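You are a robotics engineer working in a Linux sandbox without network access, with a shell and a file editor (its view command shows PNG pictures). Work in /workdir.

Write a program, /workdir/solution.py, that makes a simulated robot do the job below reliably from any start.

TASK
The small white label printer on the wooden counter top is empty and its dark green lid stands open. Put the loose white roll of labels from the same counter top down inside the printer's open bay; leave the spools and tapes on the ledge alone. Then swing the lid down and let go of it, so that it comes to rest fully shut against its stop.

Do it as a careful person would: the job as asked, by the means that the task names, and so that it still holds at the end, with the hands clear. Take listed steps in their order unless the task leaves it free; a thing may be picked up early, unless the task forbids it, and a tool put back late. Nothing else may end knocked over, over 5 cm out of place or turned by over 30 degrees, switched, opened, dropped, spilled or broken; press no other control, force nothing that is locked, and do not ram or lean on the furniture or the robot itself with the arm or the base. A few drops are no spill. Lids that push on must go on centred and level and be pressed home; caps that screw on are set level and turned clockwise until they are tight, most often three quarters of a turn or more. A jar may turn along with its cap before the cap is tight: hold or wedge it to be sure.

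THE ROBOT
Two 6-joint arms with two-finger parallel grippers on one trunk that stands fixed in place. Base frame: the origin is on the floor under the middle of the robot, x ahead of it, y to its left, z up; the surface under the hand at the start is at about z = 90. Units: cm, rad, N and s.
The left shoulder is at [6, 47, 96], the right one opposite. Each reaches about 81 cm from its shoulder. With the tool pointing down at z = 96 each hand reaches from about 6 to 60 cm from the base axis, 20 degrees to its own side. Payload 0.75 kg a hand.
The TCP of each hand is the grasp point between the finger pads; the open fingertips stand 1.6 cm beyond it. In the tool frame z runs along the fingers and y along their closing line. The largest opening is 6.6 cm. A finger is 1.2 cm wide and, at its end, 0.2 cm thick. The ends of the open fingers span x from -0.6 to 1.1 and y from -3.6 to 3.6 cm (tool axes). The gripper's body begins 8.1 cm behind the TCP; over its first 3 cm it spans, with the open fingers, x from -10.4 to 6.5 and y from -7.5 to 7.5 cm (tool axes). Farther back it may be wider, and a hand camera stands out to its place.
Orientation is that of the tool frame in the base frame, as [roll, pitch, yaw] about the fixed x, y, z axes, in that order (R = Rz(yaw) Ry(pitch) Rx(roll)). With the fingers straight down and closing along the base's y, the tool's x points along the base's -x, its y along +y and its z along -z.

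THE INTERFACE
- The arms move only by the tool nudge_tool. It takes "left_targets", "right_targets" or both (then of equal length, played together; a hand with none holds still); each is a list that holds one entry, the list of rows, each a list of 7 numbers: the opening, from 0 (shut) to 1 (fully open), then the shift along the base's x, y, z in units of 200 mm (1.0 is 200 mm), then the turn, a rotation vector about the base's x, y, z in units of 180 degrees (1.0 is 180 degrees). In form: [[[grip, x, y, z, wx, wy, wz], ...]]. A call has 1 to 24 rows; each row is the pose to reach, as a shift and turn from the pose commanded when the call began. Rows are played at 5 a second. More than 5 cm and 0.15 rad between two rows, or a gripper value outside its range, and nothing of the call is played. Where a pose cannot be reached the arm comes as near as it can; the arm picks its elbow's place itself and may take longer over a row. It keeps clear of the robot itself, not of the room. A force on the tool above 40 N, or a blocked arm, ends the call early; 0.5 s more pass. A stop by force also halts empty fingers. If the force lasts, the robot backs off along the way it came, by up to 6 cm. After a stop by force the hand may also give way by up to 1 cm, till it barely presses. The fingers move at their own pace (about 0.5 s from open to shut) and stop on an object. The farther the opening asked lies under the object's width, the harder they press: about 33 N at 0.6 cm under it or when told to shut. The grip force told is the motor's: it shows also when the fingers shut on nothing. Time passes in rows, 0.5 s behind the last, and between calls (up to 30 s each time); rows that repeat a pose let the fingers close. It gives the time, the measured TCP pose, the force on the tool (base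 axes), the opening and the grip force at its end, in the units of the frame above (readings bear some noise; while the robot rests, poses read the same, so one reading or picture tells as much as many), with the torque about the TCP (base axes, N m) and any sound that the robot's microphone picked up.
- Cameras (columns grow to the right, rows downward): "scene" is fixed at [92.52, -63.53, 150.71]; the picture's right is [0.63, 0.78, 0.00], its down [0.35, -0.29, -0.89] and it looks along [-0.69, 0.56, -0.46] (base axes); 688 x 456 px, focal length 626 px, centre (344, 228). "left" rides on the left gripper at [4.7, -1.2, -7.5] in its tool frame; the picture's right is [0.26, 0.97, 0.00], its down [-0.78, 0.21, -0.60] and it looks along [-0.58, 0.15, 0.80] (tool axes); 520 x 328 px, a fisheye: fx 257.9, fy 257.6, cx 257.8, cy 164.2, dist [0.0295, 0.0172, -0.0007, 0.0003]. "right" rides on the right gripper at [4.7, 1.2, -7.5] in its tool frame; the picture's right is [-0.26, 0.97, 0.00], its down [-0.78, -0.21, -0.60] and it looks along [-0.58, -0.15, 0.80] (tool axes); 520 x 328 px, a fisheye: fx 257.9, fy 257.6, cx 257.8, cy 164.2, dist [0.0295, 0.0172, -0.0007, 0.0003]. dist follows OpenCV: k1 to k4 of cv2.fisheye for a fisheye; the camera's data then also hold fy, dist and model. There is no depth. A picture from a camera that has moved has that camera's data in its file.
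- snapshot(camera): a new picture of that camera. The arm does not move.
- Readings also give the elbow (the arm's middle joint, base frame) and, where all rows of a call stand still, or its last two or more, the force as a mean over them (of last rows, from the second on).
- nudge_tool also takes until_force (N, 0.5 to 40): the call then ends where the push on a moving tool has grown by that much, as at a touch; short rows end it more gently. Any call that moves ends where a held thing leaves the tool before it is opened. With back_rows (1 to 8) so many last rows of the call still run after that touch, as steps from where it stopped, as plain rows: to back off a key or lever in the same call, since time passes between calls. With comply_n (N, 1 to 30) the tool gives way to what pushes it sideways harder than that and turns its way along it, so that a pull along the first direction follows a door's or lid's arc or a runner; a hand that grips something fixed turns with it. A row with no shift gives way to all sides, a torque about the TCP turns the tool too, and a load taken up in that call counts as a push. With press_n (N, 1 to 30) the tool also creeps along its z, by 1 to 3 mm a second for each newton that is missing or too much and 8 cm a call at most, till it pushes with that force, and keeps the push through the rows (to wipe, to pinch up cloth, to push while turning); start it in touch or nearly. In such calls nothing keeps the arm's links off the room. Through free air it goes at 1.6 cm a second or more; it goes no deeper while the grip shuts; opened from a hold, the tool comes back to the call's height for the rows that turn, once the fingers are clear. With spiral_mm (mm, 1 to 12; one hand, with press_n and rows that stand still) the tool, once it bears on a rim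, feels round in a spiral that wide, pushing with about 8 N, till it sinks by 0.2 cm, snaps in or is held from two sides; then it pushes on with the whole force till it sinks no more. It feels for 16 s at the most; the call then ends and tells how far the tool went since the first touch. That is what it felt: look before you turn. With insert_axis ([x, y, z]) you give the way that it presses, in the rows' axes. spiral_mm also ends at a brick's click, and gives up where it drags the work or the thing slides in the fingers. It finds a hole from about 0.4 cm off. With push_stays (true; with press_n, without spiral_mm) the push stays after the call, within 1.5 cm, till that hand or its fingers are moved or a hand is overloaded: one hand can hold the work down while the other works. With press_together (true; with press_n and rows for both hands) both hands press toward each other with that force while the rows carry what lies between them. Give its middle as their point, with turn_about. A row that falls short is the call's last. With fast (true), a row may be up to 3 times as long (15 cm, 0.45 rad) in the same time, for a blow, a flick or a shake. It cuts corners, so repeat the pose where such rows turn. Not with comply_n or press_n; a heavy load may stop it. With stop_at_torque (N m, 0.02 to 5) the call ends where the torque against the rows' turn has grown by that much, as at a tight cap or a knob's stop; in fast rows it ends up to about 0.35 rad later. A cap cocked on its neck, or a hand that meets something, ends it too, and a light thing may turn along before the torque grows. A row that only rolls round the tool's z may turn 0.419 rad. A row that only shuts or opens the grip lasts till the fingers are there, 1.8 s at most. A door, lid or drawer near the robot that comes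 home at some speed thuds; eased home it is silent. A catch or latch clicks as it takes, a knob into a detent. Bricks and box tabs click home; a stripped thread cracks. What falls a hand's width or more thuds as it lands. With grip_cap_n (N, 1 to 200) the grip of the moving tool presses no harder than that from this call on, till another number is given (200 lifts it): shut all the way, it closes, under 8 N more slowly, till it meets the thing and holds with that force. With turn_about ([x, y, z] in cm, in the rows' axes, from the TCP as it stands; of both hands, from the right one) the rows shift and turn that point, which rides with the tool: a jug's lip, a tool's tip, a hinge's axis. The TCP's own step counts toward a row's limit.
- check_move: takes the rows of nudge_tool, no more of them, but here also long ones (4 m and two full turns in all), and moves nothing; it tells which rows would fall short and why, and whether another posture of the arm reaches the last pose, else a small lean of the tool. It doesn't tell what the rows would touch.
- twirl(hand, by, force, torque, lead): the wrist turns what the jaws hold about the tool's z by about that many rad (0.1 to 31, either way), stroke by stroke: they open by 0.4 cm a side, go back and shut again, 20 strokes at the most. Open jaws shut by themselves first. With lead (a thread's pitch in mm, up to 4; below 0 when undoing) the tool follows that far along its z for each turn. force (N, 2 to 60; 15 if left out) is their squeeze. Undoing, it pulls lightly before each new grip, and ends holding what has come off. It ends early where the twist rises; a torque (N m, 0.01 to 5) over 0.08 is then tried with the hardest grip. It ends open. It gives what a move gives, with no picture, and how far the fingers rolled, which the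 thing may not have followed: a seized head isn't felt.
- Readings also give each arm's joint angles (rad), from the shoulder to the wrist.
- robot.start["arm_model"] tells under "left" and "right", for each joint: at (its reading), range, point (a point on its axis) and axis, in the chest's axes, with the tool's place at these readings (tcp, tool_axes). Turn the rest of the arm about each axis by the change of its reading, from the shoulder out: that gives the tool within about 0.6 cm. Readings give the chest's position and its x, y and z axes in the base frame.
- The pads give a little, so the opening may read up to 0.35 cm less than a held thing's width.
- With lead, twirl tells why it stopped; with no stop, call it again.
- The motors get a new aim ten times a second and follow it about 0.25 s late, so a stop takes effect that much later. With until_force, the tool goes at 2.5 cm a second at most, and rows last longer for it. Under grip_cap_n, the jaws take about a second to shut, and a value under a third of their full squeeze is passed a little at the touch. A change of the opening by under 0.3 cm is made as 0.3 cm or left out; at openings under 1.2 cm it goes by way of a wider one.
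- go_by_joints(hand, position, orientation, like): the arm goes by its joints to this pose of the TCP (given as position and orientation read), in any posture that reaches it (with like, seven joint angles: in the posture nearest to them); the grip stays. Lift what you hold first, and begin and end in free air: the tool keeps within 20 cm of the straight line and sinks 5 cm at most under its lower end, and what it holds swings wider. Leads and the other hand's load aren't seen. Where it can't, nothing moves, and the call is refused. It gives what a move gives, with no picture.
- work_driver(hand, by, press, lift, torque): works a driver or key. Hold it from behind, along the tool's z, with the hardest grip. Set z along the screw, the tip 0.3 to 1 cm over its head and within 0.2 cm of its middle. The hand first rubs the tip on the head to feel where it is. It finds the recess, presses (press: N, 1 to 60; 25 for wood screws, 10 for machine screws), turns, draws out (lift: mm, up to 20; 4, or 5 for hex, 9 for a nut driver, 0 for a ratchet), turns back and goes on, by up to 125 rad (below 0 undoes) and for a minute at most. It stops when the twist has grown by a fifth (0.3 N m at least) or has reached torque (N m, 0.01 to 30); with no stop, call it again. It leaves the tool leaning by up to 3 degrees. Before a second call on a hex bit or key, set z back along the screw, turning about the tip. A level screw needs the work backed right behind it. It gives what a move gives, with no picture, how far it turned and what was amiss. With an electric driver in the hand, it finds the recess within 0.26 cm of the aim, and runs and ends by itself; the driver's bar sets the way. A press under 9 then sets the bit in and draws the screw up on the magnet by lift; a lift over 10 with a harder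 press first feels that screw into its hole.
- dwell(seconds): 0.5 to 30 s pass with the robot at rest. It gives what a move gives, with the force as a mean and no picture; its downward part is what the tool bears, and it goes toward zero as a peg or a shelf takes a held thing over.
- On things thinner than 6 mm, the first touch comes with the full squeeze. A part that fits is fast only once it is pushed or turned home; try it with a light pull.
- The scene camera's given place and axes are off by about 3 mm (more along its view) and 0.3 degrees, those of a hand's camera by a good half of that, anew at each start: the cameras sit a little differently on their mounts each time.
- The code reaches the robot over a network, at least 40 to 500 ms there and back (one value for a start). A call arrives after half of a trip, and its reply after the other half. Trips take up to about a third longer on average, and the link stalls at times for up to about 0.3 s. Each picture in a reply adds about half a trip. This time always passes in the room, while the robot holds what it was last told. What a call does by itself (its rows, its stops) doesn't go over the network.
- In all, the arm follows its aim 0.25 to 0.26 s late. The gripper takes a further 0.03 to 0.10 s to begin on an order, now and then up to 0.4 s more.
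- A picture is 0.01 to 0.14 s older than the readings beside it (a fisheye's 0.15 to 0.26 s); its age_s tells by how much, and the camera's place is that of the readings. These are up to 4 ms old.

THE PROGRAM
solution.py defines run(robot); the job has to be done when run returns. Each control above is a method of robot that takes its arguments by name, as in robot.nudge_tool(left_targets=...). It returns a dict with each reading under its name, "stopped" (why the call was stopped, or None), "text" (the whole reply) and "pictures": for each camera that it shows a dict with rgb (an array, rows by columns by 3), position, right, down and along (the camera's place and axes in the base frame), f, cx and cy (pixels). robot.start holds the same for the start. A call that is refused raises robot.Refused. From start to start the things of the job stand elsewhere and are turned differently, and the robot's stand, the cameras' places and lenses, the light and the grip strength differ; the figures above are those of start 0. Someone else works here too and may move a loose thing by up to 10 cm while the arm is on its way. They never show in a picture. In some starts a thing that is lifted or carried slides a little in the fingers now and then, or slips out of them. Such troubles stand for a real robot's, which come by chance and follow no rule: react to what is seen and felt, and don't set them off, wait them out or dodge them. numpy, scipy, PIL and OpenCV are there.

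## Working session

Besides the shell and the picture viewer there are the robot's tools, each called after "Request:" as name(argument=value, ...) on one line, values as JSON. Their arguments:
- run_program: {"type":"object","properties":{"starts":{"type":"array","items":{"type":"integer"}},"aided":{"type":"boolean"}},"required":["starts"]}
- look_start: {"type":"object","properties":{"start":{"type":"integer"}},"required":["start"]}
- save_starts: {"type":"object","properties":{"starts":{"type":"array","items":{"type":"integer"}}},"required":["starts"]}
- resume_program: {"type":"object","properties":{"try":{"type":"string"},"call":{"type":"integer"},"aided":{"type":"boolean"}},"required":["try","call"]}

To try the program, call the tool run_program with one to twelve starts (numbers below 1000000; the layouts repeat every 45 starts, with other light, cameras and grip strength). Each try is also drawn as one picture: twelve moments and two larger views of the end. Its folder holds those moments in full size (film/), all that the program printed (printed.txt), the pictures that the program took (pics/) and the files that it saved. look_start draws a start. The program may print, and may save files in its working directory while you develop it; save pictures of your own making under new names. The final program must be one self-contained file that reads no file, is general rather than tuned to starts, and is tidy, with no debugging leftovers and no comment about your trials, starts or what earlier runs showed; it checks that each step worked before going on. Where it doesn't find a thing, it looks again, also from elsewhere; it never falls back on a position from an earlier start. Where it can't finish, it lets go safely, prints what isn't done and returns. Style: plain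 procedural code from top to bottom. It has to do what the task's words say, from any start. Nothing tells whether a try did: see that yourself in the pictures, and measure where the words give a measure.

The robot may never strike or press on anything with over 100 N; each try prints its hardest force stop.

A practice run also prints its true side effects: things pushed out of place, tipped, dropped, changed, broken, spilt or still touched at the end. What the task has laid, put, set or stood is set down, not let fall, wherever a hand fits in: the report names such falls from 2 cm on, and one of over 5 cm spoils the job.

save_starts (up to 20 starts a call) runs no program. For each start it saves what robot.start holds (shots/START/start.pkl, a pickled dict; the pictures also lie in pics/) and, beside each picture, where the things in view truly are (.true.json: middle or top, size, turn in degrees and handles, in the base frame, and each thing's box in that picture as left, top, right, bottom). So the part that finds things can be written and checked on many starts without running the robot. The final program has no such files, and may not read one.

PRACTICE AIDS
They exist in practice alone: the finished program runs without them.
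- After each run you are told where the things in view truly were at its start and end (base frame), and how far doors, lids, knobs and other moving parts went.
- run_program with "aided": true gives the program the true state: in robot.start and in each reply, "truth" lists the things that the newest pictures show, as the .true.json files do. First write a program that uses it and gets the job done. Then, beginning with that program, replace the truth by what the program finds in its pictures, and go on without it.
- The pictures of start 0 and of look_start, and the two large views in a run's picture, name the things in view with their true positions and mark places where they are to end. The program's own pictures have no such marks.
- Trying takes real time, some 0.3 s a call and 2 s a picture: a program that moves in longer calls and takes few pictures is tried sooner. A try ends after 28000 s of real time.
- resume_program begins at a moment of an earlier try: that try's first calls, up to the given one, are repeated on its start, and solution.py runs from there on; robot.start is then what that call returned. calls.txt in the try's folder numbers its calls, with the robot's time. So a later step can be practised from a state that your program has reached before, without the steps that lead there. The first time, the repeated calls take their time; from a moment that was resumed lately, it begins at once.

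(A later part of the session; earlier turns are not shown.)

View /workdir/runs/008_start2/film.png

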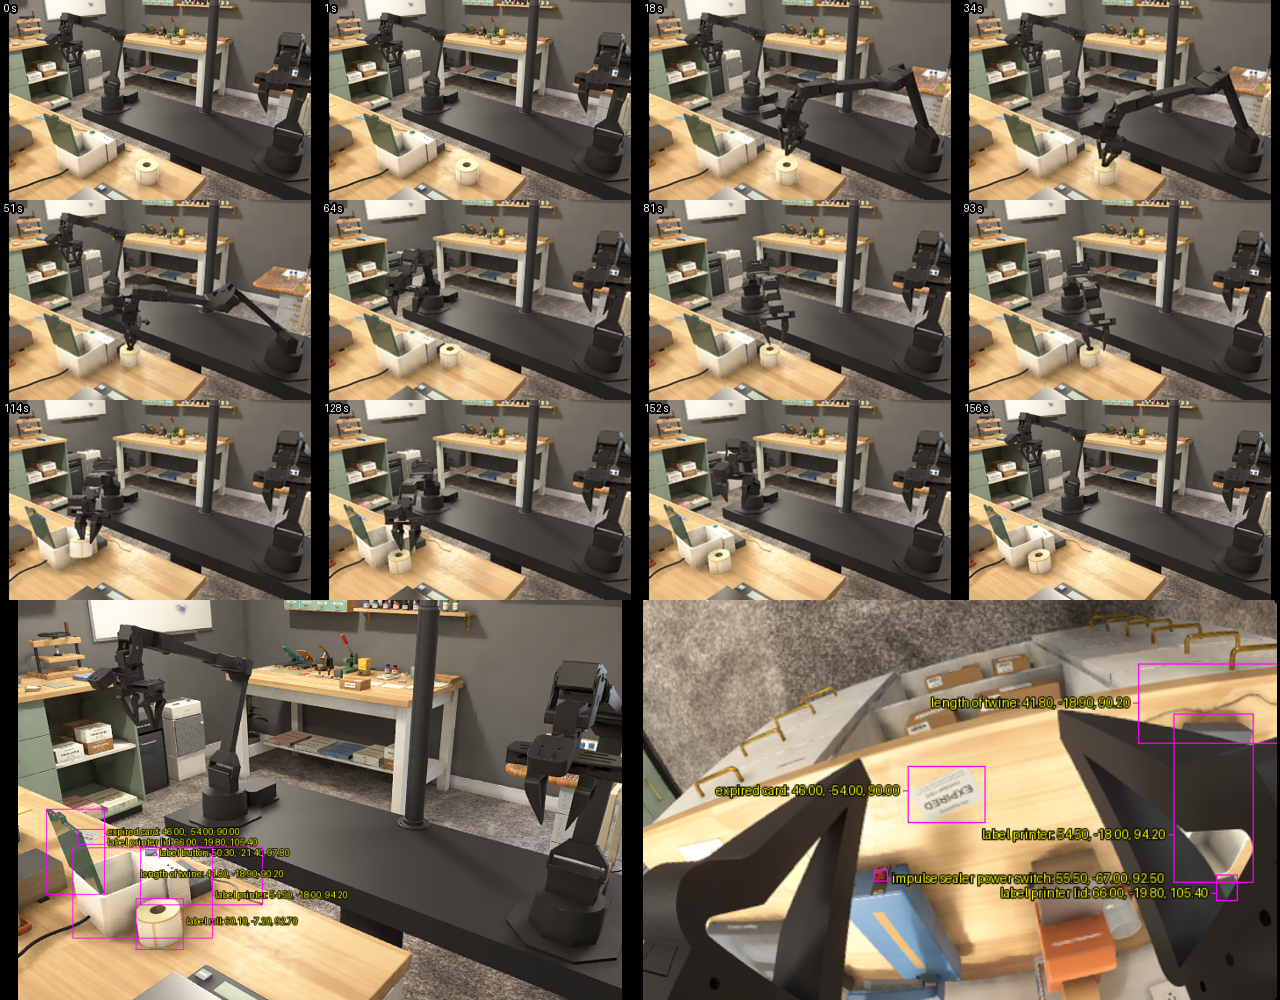

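```bash
cd /workdir && grep -v "stops so far" runs/008_start0/dbg.txt | cut -c1-150 | sed -n 1,200p | grep -v "look\|standing_roll"; echo; grep "stopped in" runs/008_start2/dbg.txt | head -2
```

```text
   0.0  > find_printer
   0.0   search [49.17 -3.91] [ 0.51 99.42] 0.74
   0.0  > find_roll
   3.3   go l [-16.81  32.97  25.84] miss [-0.14  0.26 -0.16] lean 0 w 6.6 dt 3.3 
   5.6  < find_roll [43.73 17.3  95.72]
   5.6  > go_home right
   5.6  > inspect_printer left
   8.8   go l [-6.39  4.55 17.4 ] miss [ 0.1  -0.07 -0.6 ] lean 25 w 6.6 dt 3.2 
  11.1   register [-3.48  0.79  4.4 ] [ 0.93 -0.54  0.1 ] lid 97.1 share 0.53
  11.1  > pick left [43.73 17.3  95.72]
  13.9   go l [-10.41  21.99  16.33] miss [ 0.25 -0.52 -0.52] lean 17 w 6.6 dt 2.8 
  19.4   go l [-5.04 19.78 10.76] miss [ 0.08  0.2  -0.09] lean 18 w 4.21 dt 3.0 
  22.4   go l [-5.13 19.63 10.83] miss [-0.01  0.05 -0.02] lean 18 w 4.21 dt 3.0 
  26.2   go l [-4.79 19.31  8.38] miss [-0.04 -0.16 -0.01] lean 18 w 4.21 dt 2.8 
  29.3   go l [-4.39 19.29  6.48] miss [0.04 0.03 0.05] lean 18 w 4.21 dt 2.0 
  30.7   go l [-4.31 19.22  5.74] miss [ 0.03  0.04 -0.1 ] lean 18 w 4.21 dt 1.4 
  33.2   held [0.43 1.74 0.1 ] [-0.29  0.01 -0.96]  centre [-3.43 20.88  2.77] tilt 1 true-est [ 0.13 -0.28  0.03]
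  38.5   go l [-4.2  19.23  7.17] miss [ 0.   -0.09 -0.07] lean 18 w 2.48 dt 5.3 
  39.6   held [0.4  1.79 0.13] [-0.29  0.02 -0.96]  centre [-3.37 20.78  4.23] tilt 2 true-est [ 0.17 -0.28  0.07]
  39.6  < pick ([0.4  1.79 0.13], [-0.29  0.02 -0.96])
  39.6  > pass_on left ([0.4  1.79 0.13], [-0.29  0.02 -0.96])
  43.2   go l [-12.79  10.92   7.53] miss [-0.11  0.01  0.32] lean 17 w 2.48 dt 3.6 
  44.3   held [0.43 1.73 0.14] [-0.25 -0.02 -0.97]  centre [-11.49  12.2    4.58] tilt 3 true-est [ 0.09 -0.5   0.12]
  44.3   > set_down left ([0.43 1.73 0.14], [-0.25 -0.02 -0.97]) -0.89 [37.56  8.28 90.  ]
  45.7    go l [-12.78  10.78   7.03] miss [-0.17 -0.14  0.06] lean 15 w 2.48 dt 1.4 
  48.2    go l [-12.52  10.83   5.65] miss [ 0.09 -0.09  0.03] lean 15 w 2.46 dt 2.5 
  48.2    > let_go left
  53.0     go l [-12.72  11.15   8.56] miss [ 0.05 -0.09  0.02] lean 15 w 3.36 dt 3.4 
  54.6     go l [-13.02  11.59  14.61] miss [ 0.16 -0.31  0.12] lean 15 w 3.36 dt 1.6 
  54.6  < pass_on [37.56  8.28 95.5 ]
  54.6  > go_home left
  58.4   go l [-18.37  51.22  27.4 ] miss [0.31 0.13 1.64] lean 1 w 3.36 dt 3.8 
  58.4  > inspect_printer right
  62.0   go r [-6.51 -4.77 17.53] miss [-0.02 -0.15 -0.47] lean 20 w 6.6 dt 3.6 
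  64.3   register [ 0.51 -0.23 -1.44] [ 0.45 -0.58  0.29] lid 96.6 share 0.72
  64.3  > pick right [37.56  8.28 95.5 ]
  66.7   go r [-16.69   7.85  16.2 ] miss [ 0.07 -0.19 -0.11] lean 24 w 6.6 dt 2.4 
  71.2   go r [-14.21  12.49  10.71] miss [-0.33  0.07 -0.11] lean 24 w 4.21 dt 2.0 
  72.2   go r [-13.95  12.46  10.86] miss [-0.07  0.05  0.04] lean 23 w 4.21 dt 1.0 
  79.5   go r [-13.62  13.1    8.65] miss [0.05 0.   0.15] lean 23 w 4.21 dt 6.2 
  83.7   go r [-13.55  13.53   6.73] miss [-0.14 -0.08  0.14] lean 23 w 4.21 dt 3.2 
  88.9   go r [-13.35  13.8    6.05] miss [-0.02  0.04  0.04] lean 23 w 4.19 dt 5.2 
  96.0   held [ 0.3  -2.19  0.29] [-0.35  0.04 -0.94]  centre [-11.36  12.56   2.9 ] tilt 3 true-est [ 0.16 -0.46 -0.1 ]
 100.3   go r [-13.22  13.87   7.11] miss [ 0.09  0.1  -0.42] lean 24 w 2.67 dt 4.3 
 101.4   held [ 0.32 -2.24  0.34] [-0.32  0.03 -0.95]  centre [-11.17  12.8    3.96] tilt 6 true-est [ 0.07 -0.5  -0.16]
 101.4  < pick ([ 0.32 -2.24  0.34], [-0.32  0.03 -0.95])
 101.4  > put_in_bay right ([ 0.32 -2.24  0.34], [-0.32  0.03 -0.95])
 105.9   go r [-13.49  13.41  16.98] miss [-0.07  0.05  0.07] lean 34 w 2.67 dt 4.5 STOPPED
 107.0   held [ 0.31 -2.27  0.34] [-0.32  0.03 -0.95]  centre [-11.22  12.85  13.83] tilt 15 true-est [ 0.02 -0.45 -0.13]
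 112.5   go r [-1.02  2.02 17.03] miss [ 0.1  -0.1   0.13] lean 29 w 2.67 dt 5.5 
 113.6   held [ 0.31 -2.23  0.35] [-0.32  0.04 -0.95]  centre [ 0.1   0.3  13.71] tilt 11 true-est [ 0.2  -0.2  -0.11]
 115.1   go r [-1.18  1.73 16.13] miss [-0.03 -0.02  0.02] lean 28 w 2.67 dt 1.5 
 118.7   go r [-1.02  1.82 13.87] miss [ 0.05 -0.06  0.26] lean 25 w 2.67 dt 3.6 
 120.5   go r [-1.13  1.92 11.38] miss [ 0.07 -0.06  0.09] lean 22 w 2.67 dt 1.8 
 121.5   held [ 0.32 -2.22  0.34] [-0.32  0.03 -0.95]  centre [-0.36 -0.05  8.02] tilt 3 true-est [ 0.26 -0.25 -0.12]
 121.5   > set_down right ([ 0.32 -2.22  0.34], [-0.32  0.03 -0.95]) 0.39 [48.77 -3.91 91.3 ]
 124.7    go r [-1.12  2.08  8.26] miss [-0.05 -0.02 -0.29] lean 19 w 2.67 dt 3.2 
 130.1    go r [-1.07  2.12  7.49] miss [-0.02 -0.    0.33] lean 19 w 2.67 dt 5.4 
 130.1    > let_go right
 136.8     go r [-1.59  1.78 10.01] miss [ 0.12  0.04 -0.49] lean 19 w 3.27 dt 4.8 
 138.2     go r [-2.54  1.31 16.18] miss [0.19 0.25 0.32] lean 23 w 3.27 dt 1.4 
 138.2  < put_in_bay True
 138.2  > inspect_printer right
 139.6   go r [-6.39 -4.42 18.9 ] miss [0.1 0.2 0.9] lean 21 w 3.27 dt 1.4 
 142.0   register [ 1.05  0.22 -0.6 ] [ 0.6  -0.78  0.28] lid 97.3 share 0.74
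 142.0  > roll_in_bay {}
 142.0  < roll_in_bay True
 142.0  > shut_lid
 142.0   > go_home left
 142.0   > inspect_printer right
 143.5    go r [-6.56 -4.7  18.59] miss [-0.06 -0.08  0.59] lean 21 w 6.55 dt 1.5 
 145.8    register [ 0.93  0.33 -0.71] [ 0.57 -0.75  0.32] lid 97.3 share 0.68
 151.7   go r [  6.72 -11.64  21.7 ] miss [ 0.02 -0.1   0.21] lean 73 w 0.0 dt 3.8 
 153.7   go r [10.23 -4.93 19.03] miss [ 0.18 -0.26 -0.13] lean 73 w 0.0 dt 2.0 
 161.6   go r [-3.66 -2.17 12.03] miss [-0.07  0.19  0.04] lean 32 w 0.0 dt 7.9 
 170.0   go r [-3.66 -2.22 11.61] miss [-0.01  0.14  0.94] lean 33 w 0.0 dt 8.4 
 175.1   go r [-4.1  -2.61 17.54] miss [ 0.32  0.25 -1.8 ] lean 31 w 0.0 dt 1.9 
 175.1   > inspect_printer right
 177.7    go r [-6.5  -4.45 18.42] miss [-0.02  0.17  0.42] lean 20 w 0.0 dt 2.6 
 181.2    register [ 1.65  1.83 -0.73] [ 0.85 -0.9   0.12] lid 2.7 share 0.68
 181.2  > go_home left
 181.2  > go_home right
 185.5   go r [-19.08 -42.94  25.5 ] miss [ 0.45  0.03 -0.34] lean 2 w 6.6 dt 4.3 
 185.5  register [ 0.08 -0.1  -0.  ] [ 0.4  -0.69 -0.02] lid 1.2 share 0.76

 100.5   !! stopped in row 3 (right hand): the force on the tool passed its limit at 40 N (the readings are from after the stop); the commanded pose is now the measured one ['stops so far: 1, the hardest at 40 N', 'stopped in row 3 (right hand): the force on the tool passed its limit at 40 N (the readings are from after the stop); the commanded pose is now the measured one'] [-22.6, -29.4, -10.6]
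 103.1   !! stopped in row 4 (right hand): the force on the tool passed its limit at 40 N (the readings are from after the stop); the commanded pose is now the measured one ['stops so far: 2, the hardest at 40 N', 'stopped in row 4 (right hand): the force on the tool passed its limit at 40 N (the readings are from after the stop); the commanded pose is now the measured one'] [-22.6, -26.8, -10.2]
```

```bash
cd /workdir && grep -v "None \['stops so far" runs/008_start5/dbg.txt | cut -c1-140 | grep -v "look\|standing_roll" | sed -n 12,70p; echo ------; grep -v "None \['stops so far" runs/008_start3/dbg.txt | cut -c1-140 | sed -n 30,80p
```

```text
  21.0   go l [-15.53  23.38  10.63] miss [-0.02 -0.04 -0.13] lean 18 w 4.2 dt 2.4 
  25.6   go l [-15.14  23.25   8.47] miss [ 0.03 -0.02  0.1 ] lean 18 w 4.2 dt 3.3 
  29.6   go l [-14.87  23.08   6.29] miss [-0.02 -0.06 -0.08] lean 18 w 4.2 dt 2.7 
  31.0   go l [-14.74  23.11   5.82] miss [0.01 0.03 0.03] lean 18 w 4.2 dt 1.4 
  32.0   !! stopped in row 1 (left hand): the force on the tool passed its limit at 40 N (the readings are from after the stop); the command
  33.3   held [0.17 2.3  0.32] [-0.23 -0.02 -0.97]  centre [-13.32  25.07   2.81] tilt 5 true-est [ 0.12  0.23 -0.01]
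  36.9   go l [-14.58  23.11   7.11] miss [ 0.07 -0.01 -0.29] lean 18 w 2.58 dt 3.6 
  38.2   held [0.13 2.32 0.35] [-0.22 -0.03 -0.97]  centre [-13.18  25.05   4.06] tilt 5 true-est [0.08 0.25 0.04]
  38.2  < pick ([0.13 2.32 0.35], [-0.22 -0.03 -0.97])
  38.2  > put_in_bay left ([0.13 2.32 0.35], [-0.22 -0.03 -0.97])
  44.3   go l [-10.09  12.54  16.29] miss [-0.02 -0.11  0.2 ] lean 13 w 2.58 dt 6.1 
  45.6   held [0.19 2.28 0.38] [-0.23 -0.02 -0.97]  centre [-9.04 14.56 13.07] tilt 0 true-est [0.14 0.14 0.03]
  49.4   go l [-1.61 -0.69 17.27] miss [ 0.21  0.07 -0.18] lean 38 w 2.58 dt 3.8 
  50.7   held [0.2  2.29 0.33] [-0.23 -0.02 -0.97]  centre [ 0.17  0.47 13.96] tilt 25 true-est [-0.07  0.03  0.04]
  52.6   go l [-1.62 -1.07 16.59] miss [ 0.04  0.12 -0.12] lean 38 w 2.57 dt 1.9 
  54.4   go l [-1.6  -1.4  14.24] miss [-0.08 -0.11 -0.09] lean 35 w 2.57 dt 1.8 
  56.2   go l [-1.46 -1.54 12.32] miss [-0.27 -0.17  0.21] lean 34 w 2.57 dt 1.8 
  57.5   held [0.15 2.28 0.31] [-0.23 -0.02 -0.97]  centre [ 0.2  -0.06  8.72] tilt 20 true-est [-0.   -0.04  0.08]
  57.5   > set_down left ([0.15 2.28 0.31], [-0.23 -0.02 -0.97]) -0.38 [54.1   2.42 91.3 ]
  60.0    go l [-1.11 -1.59  9.54] miss [ 0.01 -0.15  0.05] lean 31 w 2.57 dt 2.5 
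  61.6    go l [-1.01 -1.66  8.15] miss [ 0.07 -0.18  0.06] lean 30 w 2.57 dt 1.6 
  61.6    > let_go left
  67.2     go l [-1.86 -0.76 10.38] miss [ 0.08  0.11 -0.51] lean 30 w 3.27 dt 3.8 
  69.0     go l [-3.52  0.62 16.11] miss [ 0.25 -0.22  0.27] lean 30 w 3.27 dt 1.8 
  69.0  < put_in_bay True
  69.0  > inspect_printer left
  70.4   go l [-6.54  4.53 18.55] miss [-0.05 -0.09  0.55] lean 21 w 3.27 dt 1.4 
  73.2   register [-0.39 -2.56  1.86] [-0.03 -0.08  0.14] lid 97.1 share 0.66
  73.2  > roll_in_bay {}
  73.2  < roll_in_bay True
  73.2  > shut_lid
  73.2   > go_home right
  73.2   > inspect_printer left
  75.1    go l [-6.47  4.52 17.96] miss [ 0.02 -0.1  -0.04] lean 22 w 6.57 dt 1.9 
  77.9    register [-0.52 -3.1   1.78] [-0.09 -0.08  0.05] lid 96.9 share 0.6
  85.9   go l [ 6.6  11.6  21.45] miss [-0.04  0.05 -0.07] lean 73 w 0.0 dt 5.5 
  89.3   go l [10.12  4.68 18.79] miss [ 0.13  0.01 -0.39] lean 73 w 0.0 dt 3.4 
  97.9   go l [-3.74  2.17 11.99] miss [-0.14 -0.18  0.  ] lean 32 w 0.0 dt 8.6 
 106.2   !! None ['heard: click', 'stops so far: 1, the hardest at 40 N'] [-15.7, 9.0, 12.5]
 106.2   go l [-3.72  2.17 11.22] miss [-0.06 -0.18  0.56] lean 32 w 0.0 dt 8.3 
 108.3   !! stopped in row 6 (left hand): the force on the tool passed its limit at 40 N (the readings are from after the stop); the command
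 112.3   go l [-4.5   2.9  19.08] miss [-0.03 -0.02  0.09] lean 33 w 0.0 dt 2.2 
 112.3   > inspect_printer left
 114.1    go l [-6.32  4.61 18.52] miss [ 0.17 -0.02  0.52] lean 23 w 0.0 dt 1.8 
 117.2    register [-0.42 -0.42  2.17] [ 0.26 -0.2   0.18] lid 2.6 share 0.62
 117.2  > go_home left
 122.1   go l [-23.35  44.56  26.02] miss [ 0.27 -0.06  0.25] lean 1 w 6.6 dt 4.9 
 122.1  > go_home right
 122.1  register [0.12 0.02 0.04] [ 0.27  0.32 -0.26] lid 1.4 share 0.73
------
  36.0   register [-2.28  1.32 -1.38] [-0.5   0.5   0.26] lid 98.0 share 0.66
  36.0  > pick left [43.87 11.92 95.5 ]
  40.0   go l [-14.53  16.42  16.57] miss [ 0.02  0.09 -0.07] lean 17 w 6.6 dt 4.0 
  42.6   look 7 left T roll [44.1, 11.8, 92.7] 0 lid 97.9 [59.4, -3.0, 99.3]
  42.6   standing_roll [44.06 12.35 95.46]
  46.3   go l [-11.44  13.97  10.36] miss [-0.18  0.09 -0.36] lean 18 w 4.21 dt 3.7 
  47.5   go l [-11.16  13.93  10.6 ] miss [ 0.1   0.05 -0.12] lean 18 w 4.21 dt 1.2 
  48.7   look 8 left T roll [44.1, 11.8, 92.7] 0 lid 97.9 [59.4, -3.0, 99.3]
  48.7   standing_roll [43.99 12.26 95.48]
  51.9   go l [-10.89  13.37   8.37] miss [ 0.08 -0.09 -0.03] lean 18 w 4.21 dt 3.2 
  53.2   look 9 left T roll [44.1, 11.8, 92.7] 0 lid 97.9 [59.4, -3.0, 99.3]
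  53.2   standing_roll [43.99 12.21 95.49]
  55.7   go l [-10.7   13.1    6.43] miss [-0.03 -0.03 -0.01] lean 18 w 4.21 dt 2.5 
  57.0   go l [-10.57  13.1    5.81] miss [ 0.01  0.05 -0.04] lean 18 w 4.21 dt 1.3 
  60.3   look 10 left T roll [44.3, 11.5, 92.8] 1 lid 97.9 [59.4, -3.0, 99.3]
  60.3   held [0.12 2.1  0.21] [-0.28 -0.03 -0.96]  centre [-9.03 14.69  2.81] tilt 3 true-est [ 0.13 -0.19 -0.01]
  66.5   go l [-10.54  13.     6.85] miss [ 0.01 -0.11 -0.44] lean 18 w 2.53 dt 6.2 
  67.8   look 11 left T roll [44.3, 11.4, 93.9] 0 lid 97.9 [59.4, -3.0, 99.3]
  67.8   held [0.13 2.12 0.2 ] [-0.28 -0.03 -0.96]  centre [-9.04 14.61  3.92] tilt 2 true-est [ 0.14 -0.21 -0.02]
  67.8  < pick ([0.13 2.12 0.2 ], [-0.28 -0.03 -0.96])
  67.8  > pass_on left ([0.13 2.12 0.2 ], [-0.28 -0.03 -0.96])
  73.5   go l [-12.92  10.92   7.52] miss [0.06 0.12 0.23] lean 17 w 2.53 dt 5.7 
  74.7   look 12 left T roll [42.0, 9.2, 94.4] 2 lid 97.9 [59.4, -3.0, 99.3]
  74.7   held [0.11 2.12 0.22] [-0.27 -0.03 -0.96]  centre [-11.36  12.41   4.36] tilt 1 true-est [ 0.16 -0.21  0.04]
  74.7   > set_down left ([0.11 2.12 0.22], [-0.27 -0.03 -0.96]) -0.81 [41.63  9.52 90.  ]
  76.4    go l [-13.02  10.86   7.  ] miss [-0.01  0.05 -0.01] lean 16 w 2.53 dt 1.7 
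  78.0    go l [-12.9   10.71   5.88] miss [ 0.11 -0.1   0.22] lean 16 w 2.51 dt 1.6 
  78.0    > let_go left
  84.1     go l [-13.21  11.01   8.62] miss [ 0.01 -0.1  -0.17] lean 16 w 3.31 dt 4.1 
  85.7     go l [-13.53  11.43  14.66] miss [ 0.26 -0.41  0.13] lean 16 w 3.31 dt 1.6 
  85.7  < pass_on [41.63  9.52 95.5 ]
  85.7  > go_home right
  85.7  > inspect_printer left
  88.9   go l [-6.5   4.62 18.17] miss [-0.01 -0.    0.17] lean 31 w 3.31 dt 3.2 
  91.7   look 13 left T roll [41.7, 9.1, 92.7] 0 lid 97.9 [59.4, -3.0, 99.3]
  91.7   register [-2.25  1.29 -1.53] [-0.5   0.51  0.26] lid 97.8 share 0.69
  91.7  > pick left [41.63  9.52 95.5 ]
  95.6   go l [-16.79  14.37  16.51] miss [-0.11  0.1  -0.13] lean 18 w 6.6 dt 3.9 
  98.5   look 14 left T roll [41.7, 9.1, 92.7] 0 lid 97.9 [59.4, -3.0, 99.3]
  98.5   standing_roll [41.68  9.65 95.5 ]
 102.1   go l [-13.78  11.63  10.46] miss [-0.06  0.29 -0.3 ] lean 18 w 4.21 dt 3.6 
 103.3   go l [-13.61  11.31  10.61] miss [ 0.11 -0.03 -0.15] lean 18 w 4.21 dt 1.2 
 104.5   look 15 left T roll [41.7, 9.1, 92.7] 0 lid 97.9 [59.4, -3.0, 99.3]
 104.5   standing_roll [41.62  9.55 95.48]
 111.5   go l [-13.36  10.93   8.25] miss [ 0.08  0.05 -0.14] lean 18 w 4.21 dt 7.0 
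 112.8   look 16 left T roll [41.7, 9.1, 92.7] 0 lid 97.9 [59.4, -3.0, 99.3]
 112.8   standing_roll [41.57  9.5  95.49]
 116.8   go l [-13.23  10.49   6.43] miss [-0.01 -0.04 -0.01] lean 18 w 4.21 dt 4.0 
 118.2   go l [-13.16  10.42   5.88] miss [-0.03 -0.03  0.03] lean 18 w 4.21 dt 1.4 
 121.0   look 17 left T roll [41.8, 8.7, 92.8] 0 lid 97.9 [59.4, -3.0, 99.3]
 121.0   held [0.1  2.05 0.29] [-0.28 -0.03 -0.96]  centre [-11.56  11.91   2.74] tilt 3 true-est [ 0.16 -0.21  0.06]
```

```bash
cd /workdir && head -c 1200 runs/008_start2/calls.txt; echo; grep -v "None \['stops so far" runs/008_start8/dbg.txt | cut -c1-150 | grep -v "standing_roll" | sed -n 1,110p
```

```text
1 0.1 s snapshot
2 1.0 s snapshot
3 5.8 s nudge_tool
4 7.0 s nudge_tool
5 8.1 s dwell
6 8.2 s snapshot
7 10.8 s nudge_tool
8 11.8 s nudge_tool
9 13.2 s nudge_tool
10 14.3 s dwell
11 14.4 s snapshot
12 16.4 s nudge_tool
13 17.4 s nudge_tool
14 18.4 s nudge_tool
15 19.5 s dwell
16 19.6 s snapshot
17 21.1 s nudge_tool
18 22.1 s nudge_tool
19 23.2 s dwell
20 23.3 s snapshot
21 25.2 s nudge_tool
22 26.6 s nudge_tool
23 27.6 s nudge_tool
24 33.6 s nudge_tool
25 34.7 s dwell
26 34.8 s snapshot
27 36.3 s nudge_tool
28 37.5 s nudge_tool
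29 38.6 s dwell
30 38.7 s snapshot
31 41.2 s nudge_tool
32 42.2 s nudge_tool
33 43.3 s dwell
34 43.4 s snapshot
35 44.5 s nudge_tool
36 45.9 s nudge_tool
37 47.1 s nudge_tool
38 49.0 s nudge_tool
39 51.0 s nudge_tool
40 52.6 s nudge_tool
41 54.0 s nudge_tool
42 58.2 s nudge_tool
43 59.2 s nudge_tool
44 63.0 s nudge_tool
45 64.2 s nudge_tool
46 65.3 s dwell
47 65.4 s snapshot
48 67.8 s nudge_tool
49 68.8 s nudge_tool
50 70.2 s nudge_tool
51 71.3 s dwell
52 71.4 s snapshot
53 73.3 s nudge_tool
54 74.3 s nudge_tool
55 75.3 s nudge_tool
56 76.4 s dwell
57 76.5 s snapshot
58 78.0 s nudge_tool
59 79.0 s nudge_tool
60 80.0 s nudge_tool
61 81.0 s nudge_tool
62 82.0 
   0.0  > find_printer
   0.0   look 0 scene T roll [48.6, 13.5, 92.7] 0 lid 97.9 [59.4, -13.0, 99.3]
   0.0   search [ 53.68 -13.42] [ 0.02 99.02] 0.72
   0.0  > find_roll
   0.0   look 1 scene T roll [48.6, 13.5, 92.7] 0 lid 97.9 [59.4, -13.0, 99.3]
   4.7   go l [-21.67  42.19  25.92] miss [-0.21  0.12 -0.09] lean 0 w 6.6 dt 4.7 
   7.7   look 2 left T roll [48.6, 13.5, 92.7] 0 lid 97.9 [59.4, -13.0, 99.3]
   7.7  < find_roll [47.88 14.1  93.82]
   7.7  > go_home right
   7.7  > inspect_printer left
  12.4   go l [-6.31  4.59 17.07] miss [ 0.18 -0.04 -0.93] lean 50 w 6.6 dt 4.7 
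  15.5   look 3 left T roll [48.6, 13.5, 92.7] 0 lid 97.9 [59.4, -13.0, 99.3]
  15.5   register [-1.84 -2.53 -1.07] [-0.66 -0.77  0.72] lid 97.1 share 0.73
  15.5  > pick left [47.88 14.1  93.82]
  19.5   go l [-11.09  28.41  14.31] miss [ 0.11 -0.32 -0.64] lean 18 w 6.6 dt 4.0 
  22.7   look 4 left T roll [48.6, 13.5, 92.7] 0 lid 97.9 [59.4, -13.0, 99.3]
  27.0   go l [-7.78 25.12 10.6 ] miss [-0.15  0.16 -0.41] lean 17 w 4.2 dt 4.3 
  28.4   go l [-7.63 24.85 11.  ] miss [ 0.   -0.11 -0.01] lean 18 w 4.2 dt 1.4 
  29.9   look 5 left T roll [40.1, 14.8, 92.7] 0 lid 97.9 [59.4, -13.0, 99.3]
  32.3   go l [-7.5  24.74 19.07] miss [ 0.12 -0.1   0.07] lean 18 w 4.2 dt 2.4 
  32.3  > find_roll
  32.3   look 6 scene T roll [40.1, 14.8, 92.7] 0 lid 97.9 [59.4, -13.0, 99.3]
  32.3  < find_roll [40.48 14.52 95.5 ]
  32.3  > go_home right
  32.3  > inspect_printer left
  35.7   go l [-6.4   4.63 17.37] miss [ 0.09  0.   -0.63] lean 52 w 4.2 dt 3.4 
  39.4   look 7 left T roll [40.1, 14.8, 92.7] 0 lid 97.9 [59.4, -13.0, 99.3]
  39.4   register [-1.89 -2.52 -0.95] [-0.56 -0.78  0.78] lid 97.6 share 0.75
  39.4  > pick left [40.48 14.52 95.5 ]
  43.4   go l [-18.29  29.31  16.85] miss [ 0.18 -0.31  0.22] lean 18 w 6.6 dt 4.0 
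  46.6   look 8 left T roll [40.1, 14.8, 92.7] 0 lid 97.9 [59.4, -13.0, 99.3]
  50.8   go l [-16.16  26.71  10.72] miss [-0.11  0.13 -0.34] lean 18 w 4.2 dt 4.2 
  53.5   go l [-16.05  26.54  10.97] miss [-0.   -0.04 -0.09] lean 18 w 4.2 dt 2.7 
  55.0   look 9 left T roll [40.1, 14.8, 92.7] 0 lid 97.9 [59.4, -13.0, 99.3]
  58.9   go l [-15.8   26.24   8.64] miss [-0.1  -0.09 -0.09] lean 18 w 4.2 dt 3.9 
  60.3   look 10 left T roll [40.1, 14.8, 92.7] 0 lid 97.9 [59.4, -13.0, 99.3]
  63.2   go l [-15.3   26.04   6.82] miss [0.08 0.03 0.07] lean 18 w 4.2 dt 2.9 
  64.9   go l [-15.27  26.02   6.24] miss [0.03 0.1  0.08] lean 18 w 4.2 dt 1.7 
  68.1   look 11 left T roll [40.0, 14.4, 92.8] 1 lid 97.9 [59.4, -13.0, 99.3]
  68.1   held [0.24 1.8  0.31] [-0.27 -0.03 -0.96]  centre [-13.92  27.43   3.1 ] tilt 3 true-est [ 0.72 -0.03 -0.3 ]
  72.3   go l [-15.24  25.9    7.29] miss [-0.02 -0.16 -0.42] lean 17 w 2.45 dt 4.2 
  73.8   look 12 left T roll [40.1, 14.2, 93.9] 1 lid 97.9 [59.4, -13.0, 99.3]
  73.8   held [0.24 1.87 0.32] [-0.25 -0.03 -0.97]  centre [-13.85  27.27   4.2 ] tilt 3 true-est [ 0.75 -0.07 -0.3 ]
  73.8  < pick ([0.24 1.87 0.32], [-0.25 -0.03 -0.97])
  73.8  > pass_on left ([0.24 1.87 0.32], [-0.25 -0.03 -0.97])
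  79.4   go l [-12.96  10.96   7.49] miss [-0.07 -0.1   0.06] lean 15 w 2.45 dt 5.6 
  80.9   look 13 left T roll [42.3, -1.0, 93.9] 3 lid 97.9 [59.4, -13.0, 99.3]
  80.9   held [0.26 1.81 0.31] [-0.25 -0.02 -0.97]  centre [-11.67  12.17   4.31] tilt 0 true-est [ 0.77 -0.17 -0.41]
  80.9   > set_down left ([0.26 1.81 0.31], [-0.25 -0.02 -0.97]) -0.93 [42.18 -1.13 90.  ]
  87.1    go l [-12.88  11.     7.03] miss [-0.05 -0.08 -0.07] lean 14 w 2.45 dt 6.2 
  94.6    go l [-12.8   11.06   6.27] miss [ 0.03 -0.02  0.52] lean 15 w 2.42 dt 7.5 
  94.6    > let_go left
 102.2     go l [-12.87  11.32   8.88] miss [ 0.14 -0.05  0.  ] lean 15 w 3.33 dt 5.9 
 104.1     go l [-13.18  11.78  14.55] miss [ 0.1  -0.33 -0.26] lean 20 w 3.33 dt 1.9 
 104.1  < pass_on [42.18 -1.13 95.5 ]
 104.1  > go_home left
 110.2   go l [-23.69  60.6   26.21] miss [-0.1   0.15  0.42] lean 0 w 3.33 dt 6.1 
 110.2  > inspect_printer right
 113.8   go r [-6.69 -4.81 17.58] miss [-0.2  -0.19 -0.42] lean 19 w 6.6 dt 3.6 
 116.8   look 14 right T roll [42.5, -0.7, 92.7] 0 lid 97.9 [59.4, -13.0, 99.3]
 116.8   register [-2.69 -2.75  0.53] [ 0.64 -0.3   0.17] lid 97.5 share 0.78
 116.8  > pick right [42.18 -1.13 95.5 ]
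 120.4   go r [-16.32   9.75  16.59] miss [ 0.16 -0.11 -0.04] lean 18 w 6.6 dt 3.6 
 123.6   look 15 right T roll [42.5, -0.7, 92.7] 0 lid 97.9 [59.4, -13.0, 99.3]
 126.5   go r [-13.38  13.21  11.15] miss [-0.18  0.23  0.32] lean 18 w 4.2 dt 2.9 
 130.6   go r [-13.15  13.05  10.65] miss [ 0.05  0.07 -0.18] lean 18 w 4.2 dt 4.1 
 132.1   look 16 right T roll [42.5, -0.7, 92.7] 0 lid 97.9 [59.4, -13.0, 99.3]
 140.2   go r [-12.8   13.39   8.36] miss [-0.03  0.03 -0.23] lean 18 w 4.2 dt 8.1 
 141.7   look 17 right T roll [42.5, -0.7, 92.7] 0 lid 97.9 [59.4, -13.0, 99.3]
 149.1   go r [-12.53  13.62   6.51] miss [-0.03 -0.06 -0.12] lean 18 w 4.2 dt 7.4 
 152.2   go r [-12.42  13.78   6.07] miss [-0.    0.    0.03] lean 18 w 4.2 dt 3.1 
 155.4   look 18 right T roll [42.4, -0.5, 92.8] 1 lid 97.9 [59.4, -13.0, 99.3]
 155.4   held [ 0.43 -1.98  0.18] [-0.29  0.04 -0.96]  centre [-10.88  12.17   3.01] tilt 3 true-est [ 0.08  0.33 -0.21]
 159.4   go r [-12.29  13.73   7.32] miss [ 0.05  0.01 -0.24] lean 18 w 2.52 dt 4.0 
 160.9   look 19 right T roll [42.5, -0.5, 94.1] 0 lid 97.9 [59.4, -13.0, 99.3]
 160.9   held [ 0.43 -1.98  0.17] [-0.3   0.04 -0.95]  centre [-10.84  12.18   4.33] tilt 3 true-est [ 0.14  0.32 -0.23]
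 160.9  < pick ([ 0.43 -1.98  0.17], [-0.3   0.04 -0.95])
 160.9  > put_in_bay right ([ 0.43 -1.98  0.17], [-0.3   0.04 -0.95])
 164.4   go r [-12.04  13.85  16.42] miss [0.15 0.23 0.3 ] lean 19 w 2.52 dt 3.5 
 165.8   look 20 right T roll [42.6, -0.4, 103.0] 3 lid 97.9 [59.4, -13.0, 99.3]
 165.8   held [ 0.43 -1.97  0.14] [-0.29  0.04 -0.96]  centre [-10.68  12.45  13.33] tilt 2 true-est [ 0.08  0.15 -0.33]
 168.6   !! stopped in row 6 (right hand): the force on the tool passed its limit at 40 N (the readings are from after the stop); the commanded pose i
 168.6   go r [-8.58 10.53 14.36] miss [-8.04  8.29 -1.88] lean 17 w 2.52 dt 2.8 STOPPED
 170.1   look 21 right T roll [45.7, -4.0, 100.9] 3 lid 98.1 [59.7, -13.5, 99.3]
 170.1   held [ 0.45 -2.03  0.16] [-0.28  0.04 -0.96]  centre [-7.59  8.81 11.26] tilt 1 true-est [-0.21  0.69 -0.36]
 179.0   go r [-0.73  1.95 15.46] miss [ 0.04 -0.02  0.04] lean 18 w 2.5 dt 8.9 
 186.0   !! stopped in row 3 (right hand): the force on the tool passed its limit at 40 N (the readings are from after the stop); the commanded pose i
 186.0   go r [-0.91  1.96 14.73] miss [-0.11 -0.06  1.72] lean 18 w 2.5 dt 7.0 STOPPED
 191.1   !! stopped in row 8 (right hand): the force on the tool passed its limit at 40 N (the readings are from after the stop); the commanded pose i
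 191.1   go r [-1.44  2.15 14.63] miss [-0.04  0.13  3.77] lean 21 w 2.5 dt 5.1 STOPPED
 192.5   look 22 right T roll [52.7, -12.8, 101.4] 5 lid 98.9 [61.7, -23.6, 99.3]
 192.5   held [ 0.38 -2.03  0.11] [-0.25  0.09 -0.96]  centre [-0.6   0.15 11.58] tilt 7 true-est [-2.2  10.65 -0.18]
 192.5   > set_down right ([ 0.38 -2.03  0.11], [-0.25  0.09 -0.96]) 0.38 [ 52.68 -13.42  91.3 ]
 196.3    !! stopped in row 11 (right hand): the force on the tool passed its limit at 40 N (the readings are from after the stop); the commanded pose
 196.3    go r [-1.38  1.94 14.83] miss [ 0.06 -0.05  6.44] lean 22 w 2.52 dt 3.8 STOPPED
 199.8    !! stopped in row 12 (right hand): the force on the tool passed its limit at 40 N (the readings are from after the stop); the commanded pose
 199.8    go r [-1.44  1.9  14.89] miss [-0.   -0.09  7.85] lean 24 w 2.52 dt 3.5 STOPPED
 199.8    > let_go right
 205.5     go r [-2.02  1.45 17.12] miss [ 0.16  0.06 -0.74] lean 23 w 3.33 dt 3.9 
 207.2     go r [-3.51  0.21 24.19] miss [-0.13 -0.03  1.35] lean 24 w 3.33 dt 1.7 
 207.2  < put_in_bay True
 207.2  > inspect_printer right
 209.0   go r [-6.33 -4.56 17.46] miss [ 0.16  0.06 -0.54] lean 19 w 3.33 dt 1.8 
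 212.3   look 23 right T roll [54.7, -9.1, 93.3] 90 lid 98.9 [61.7, -23.6, 99.3]
 212.3   register [-0.1   1.23  5.94] [ 0.07  0.56 -0.23] lid 98.0 share 0.0
 214.7   go r [-9.13 -7.69 19.77] miss [ 0.14  0.06 -0.23] lean 12 w 6.6 dt 2.4 
 217.7   look 24 right T roll [54.7, -9.1, 93.3] 90 lid 98.9 [61.7, -23.6, 99.3]
 217.7   register [-1.43  9.26  9.23] [1.37 1.48 2.62] lid 99.8 share 0.15
 220.4   go r [-5.85 -7.26 15.1 ] miss [-0.29 -0.01  0.1 ] lean 24 w 6.6 dt 2.7 
 223.3   look 25 right T roll [54.7, -9.1, 93.3] 90 lid 98.9 [61.7, -23.6, 99.3]
```

```bash
cd /workdir && grep -v "None \['stops so far" runs/008_start3/dbg.txt | cut -c1-140 | sed -n 1,30p; echo ----; grep -v "None \['stops so far" runs/008_start4/dbg.txt | cut -c1-140 | grep -v "standing_roll"| sed -n 1,52p; grep "stopped in" runs/008_start[058]/dbg.txt | sed 's/the force on.*one.\]//'
```

```text
   0.0  > find_printer
   0.0   look 0 scene T roll [50.0, 11.8, 92.7] 0 lid 97.9 [59.4, -3.0, 99.3]
   0.0   search [53.15 -2.76] [ 0.08 98.92] 0.61
   0.0  > find_roll
   0.0   look 1 scene T roll [50.0, 11.8, 92.7] 0 lid 97.9 [59.4, -3.0, 99.3]
   0.0   standing_roll [49.66 11.79 95.45]
   0.0  < find_roll [49.66 11.79 95.45]
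   0.0  > go_home right
   0.0  > inspect_printer left
   6.2   go l [-6.35  4.76 17.49] miss [ 0.14  0.14 -0.51] lean 28 w 6.6 dt 6.2 
   8.8   look 2 left T roll [50.0, 11.8, 92.7] 0 lid 97.9 [59.4, -3.0, 99.3]
   8.8   register [-2.52  0.97 -1.52] [-0.52  0.51  0.26] lid 98.0 share 0.73
   8.8  > pick left [49.66 11.79 95.45]
  12.6   go l [-8.9  15.83 16.59] miss [-0.04  0.    0.01] lean 18 w 6.6 dt 3.8 
  15.3   look 3 left T roll [50.0, 11.8, 92.7] 0 lid 97.9 [59.4, -3.0, 99.3]
  15.3   standing_roll [49.87 12.27 95.56]
  20.3   go l [-5.29 13.7  10.84] miss [0.06 0.06 0.03] lean 18 w 4.21 dt 5.0 
  26.3   go l [-5.34 13.61 10.65] miss [ 0.01 -0.03 -0.16] lean 18 w 4.21 dt 6.0 
  27.6   look 4 left T roll [44.1, 11.8, 92.7] 0 lid 97.9 [59.4, -3.0, 99.3]
  27.6   standing_roll None
  30.9   go l [-5.3  13.56 19.02] miss [ 0.04 -0.04  0.35] lean 18 w 4.21 dt 3.3 
  30.9  > find_roll
  30.9   look 5 scene T roll [44.1, 11.8, 92.7] 0 lid 97.9 [59.4, -3.0, 99.3]
  30.9   standing_roll [43.87 11.92 95.5 ]
  30.9  < find_roll [43.87 11.92 95.5 ]
  30.9  > go_home right
  30.9  > inspect_printer left
  33.1   go l [-6.65  4.81 17.5 ] miss [-0.16  0.19 -0.5 ] lean 30 w 4.21 dt 2.2 
  36.0   look 6 left T roll [44.1, 11.8, 92.7] 0 lid 97.9 [59.4, -3.0, 99.3]
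  36.0   register [-2.28  1.32 -1.38] [-0.5   0.5   0.26] lid 98.0 share 0.66
----
   0.0  > find_printer
   0.0   look 0 scene T roll [39.8, 25.7, 92.7] 0 lid 97.9 [54.4, 7.0, 99.3]
   0.0   search [49.38  6.52] [-0.19 99.06] 0.6
   0.0  > find_roll
   0.0   look 1 scene T roll [39.8, 25.7, 92.7] 0 lid 97.9 [54.4, 7.0, 99.3]
   4.0   go l [-17.    22.08  25.6 ] miss [ 0.24  0.01 -0.4 ] lean 1 w 6.6 dt 4.0 
   6.8   look 2 left T roll [39.8, 25.7, 92.7] 0 lid 97.9 [54.4, 7.0, 99.3]
   6.8  < find_roll [40.93 27.28 95.25]
   6.8  > go_home right
   6.8  > inspect_printer left
  10.1   go l [-7.03  4.93 18.15] miss [-0.54  0.31  0.15] lean 20 w 6.6 dt 3.3 
  12.9   look 3 left T roll [39.8, 25.7, 92.7] 0 lid 97.9 [54.4, 7.0, 99.3]
  12.9   register [-3.72  0.37 -0.97] [ 0.47 -0.23 -0.21] lid 96.9 share 0.68
  12.9  > pick left [40.93 27.28 95.25]
  16.2   go l [-13.77  20.9   16.22] miss [ 0.29 -0.18 -0.17] lean 18 w 6.6 dt 3.3 
  19.1   look 4 left T roll [39.8, 25.7, 92.7] 0 lid 97.9 [54.4, 7.0, 99.3]
  23.0   go l [-10.23  17.28  10.44] miss [-0.01  0.01 -0.02] lean 18 w 4.19 dt 3.9 
  28.0   go l [-10.22  17.32  10.32] miss [-0.    0.05 -0.14] lean 18 w 4.19 dt 5.0 
  29.5   look 5 left T roll [39.8, 25.7, 92.7] 0 lid 97.9 [54.4, 7.0, 99.3]
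  32.9   go l [-9.89 16.96  8.11] miss [ 0.   -0.03  0.  ] lean 18 w 4.19 dt 3.4 
  34.3   look 6 left T roll [39.8, 25.7, 92.7] 0 lid 97.9 [54.4, 7.0, 99.3]
  36.8   go l [-9.54 16.84  6.04] miss [ 0.1   0.09 -0.06] lean 18 w 4.19 dt 2.5 
  38.2   go l [-9.59 16.66  5.49] miss [-0.05 -0.02 -0.02] lean 18 w 4.19 dt 1.4 
  41.2   look 7 left T roll [40.1, 25.4, 92.8] 0 lid 97.9 [54.4, 7.0, 99.3]
  41.2   held [0.34 2.42 0.25] [-0.31 -0.   -0.95] SAME centre [-8.49 18.85  2.39] tilt 0 true-est [ 0.39 -0.45  0.41]
  46.6   go l [-9.43 16.57  7.08] miss [ 0.11 -0.09  0.09] lean 18 w 2.39 dt 5.4 
  48.0   look 8 left T roll [40.3, 25.2, 94.5] 1 lid 97.9 [54.4, 7.0, 99.3]
  48.0   held [0.11 2.12 0.25] [-0.24 -0.04 -0.97]  centre [-8.1  18.36  4.13] tilt 4 true-est [ 0.2  -0.16  0.37]
  48.0  < pick ([0.11 2.12 0.25], [-0.24 -0.04 -0.97])
  48.0  > put_in_bay left ([0.11 2.12 0.25], [-0.24 -0.04 -0.97])
  54.7   go l [-7.93 12.   16.23] miss [-0.   -0.1   0.23] lean 15 w 2.36 dt 6.7 
  56.0   look 9 left T roll [41.5, 20.6, 103.5] 3 lid 97.9 [54.4, 7.0, 99.3]
  56.0   held [0.03 2.24 0.29] [-0.27 -0.   -0.96]  centre [-6.84 13.85 13.06] tilt 2 true-est [ 0.14 -0.25  0.44]
  61.2   go l [-1.13 -1.37 16.43] miss [ 0.09 -0.02 -0.09] lean 24 w 2.36 dt 5.2 
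  62.6   look 10 left T roll [48.5, 7.3, 103.7] 7 lid 97.9 [54.4, 7.0, 99.3]
  62.6   held [0.13 2.12 0.28] [-0.24 -0.04 -0.97]  centre [ 0.09  0.36 13.31] tilt 10 true-est [ 0.21 -0.06  0.39]
  64.7   go l [-1.37 -1.78 16.1 ] miss [ 0.02 -0.14  0.13] lean 23 w 2.36 dt 2.1 
  66.7   go l [-1.45 -1.74 13.68] miss [-0.1   0.03  0.23] lean 20 w 2.36 dt 2.0 
  68.8   go l [-1.8  -1.78 10.76] miss [ 0.01  0.13 -0.29] lean 16 w 2.36 dt 2.1 
  70.2   look 11 left T roll [47.4, 7.0, 98.0] 3 lid 97.9 [54.4, 7.0, 99.3]
  70.2   held [-0.02  2.24  0.34] [-0.27 -0.01 -0.96]  centre [-0.94  0.14  7.58] tilt 2 true-est [ 0.14 -0.14  0.42]
  70.2   > set_down left ([-0.02  2.24  0.34], [-0.27 -0.01 -0.96]) -0.39 [48.38  6.52 91.3 ]
  76.8    go l [-1.93 -2.01  8.11] miss [ 0.01  0.03 -0.25] lean 15 w 2.36 dt 6.6 
  78.4    go l [-1.94 -2.04  6.82] miss [-0.   -0.   -0.19] lean 16 w 2.36 dt 1.6 
  78.4    > let_go left
  82.1     go l [-2.16 -1.82 10.28] miss [ 0.22 -0.08  0.24] lean 16 w 3.35 dt 2.1 
  83.7     go l [-2.95 -1.61 15.36] miss [ 0.12 -0.26 -0.83] lean 19 w 3.35 dt 1.6 
  83.7  < put_in_bay True
  83.7  > inspect_printer left
  86.6   go l [-6.5   4.82 18.03] miss [-0.01  0.19  0.03] lean 20 w 3.35 dt 2.9 
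  89.6   look 12 left T roll [47.5, 7.0, 94.1] 1 lid 97.9 [54.4, 7.0, 99.3]
  89.6   register [-3.59  0.61 -1.05] [ 0.53 -0.26 -0.27] lid 96.9 share 0.64
runs/008_start0/dbg.txt: 105.9   !! stopped in row 2 (right hand):  [-14.9, -26.0, -13.6]
runs/008_start0/dbg.txt: 171.6   !! stopped in row 5 (right hand):  [-2.8, -2.8, -1.8]
runs/008_start5/dbg.txt:  32.0   !! stopped in row 1 (left hand):  [-0.6, -0.1, 0.5]
runs/008_start5/dbg.txt: 108.3   !! stopped in row 6 (left hand):  [-4.8, 4.5, -2.2]
runs/008_start8/dbg.txt: 168.6   !! stopped in row 6 (right hand):  [-19.8, -21.6, -13.1]
runs/008_start8/dbg.txt: 186.0   !! stopped in row 3 (right hand):  [-24.4, -18.4, -14.9]
runs/008_start8/dbg.txt: 191.1   !! stopped in row 8 (right hand):  [-2.1, -1.5, -1.8]
runs/008_start8/dbg.txt: 196.3    !! stopped in row 11 (right hand):  [0.9, 0.9, 1.1]
runs/008_start8/dbg.txt: 199.8    !! stopped in row 12 (right hand):  [4.8, 3.7, 2.7]
```

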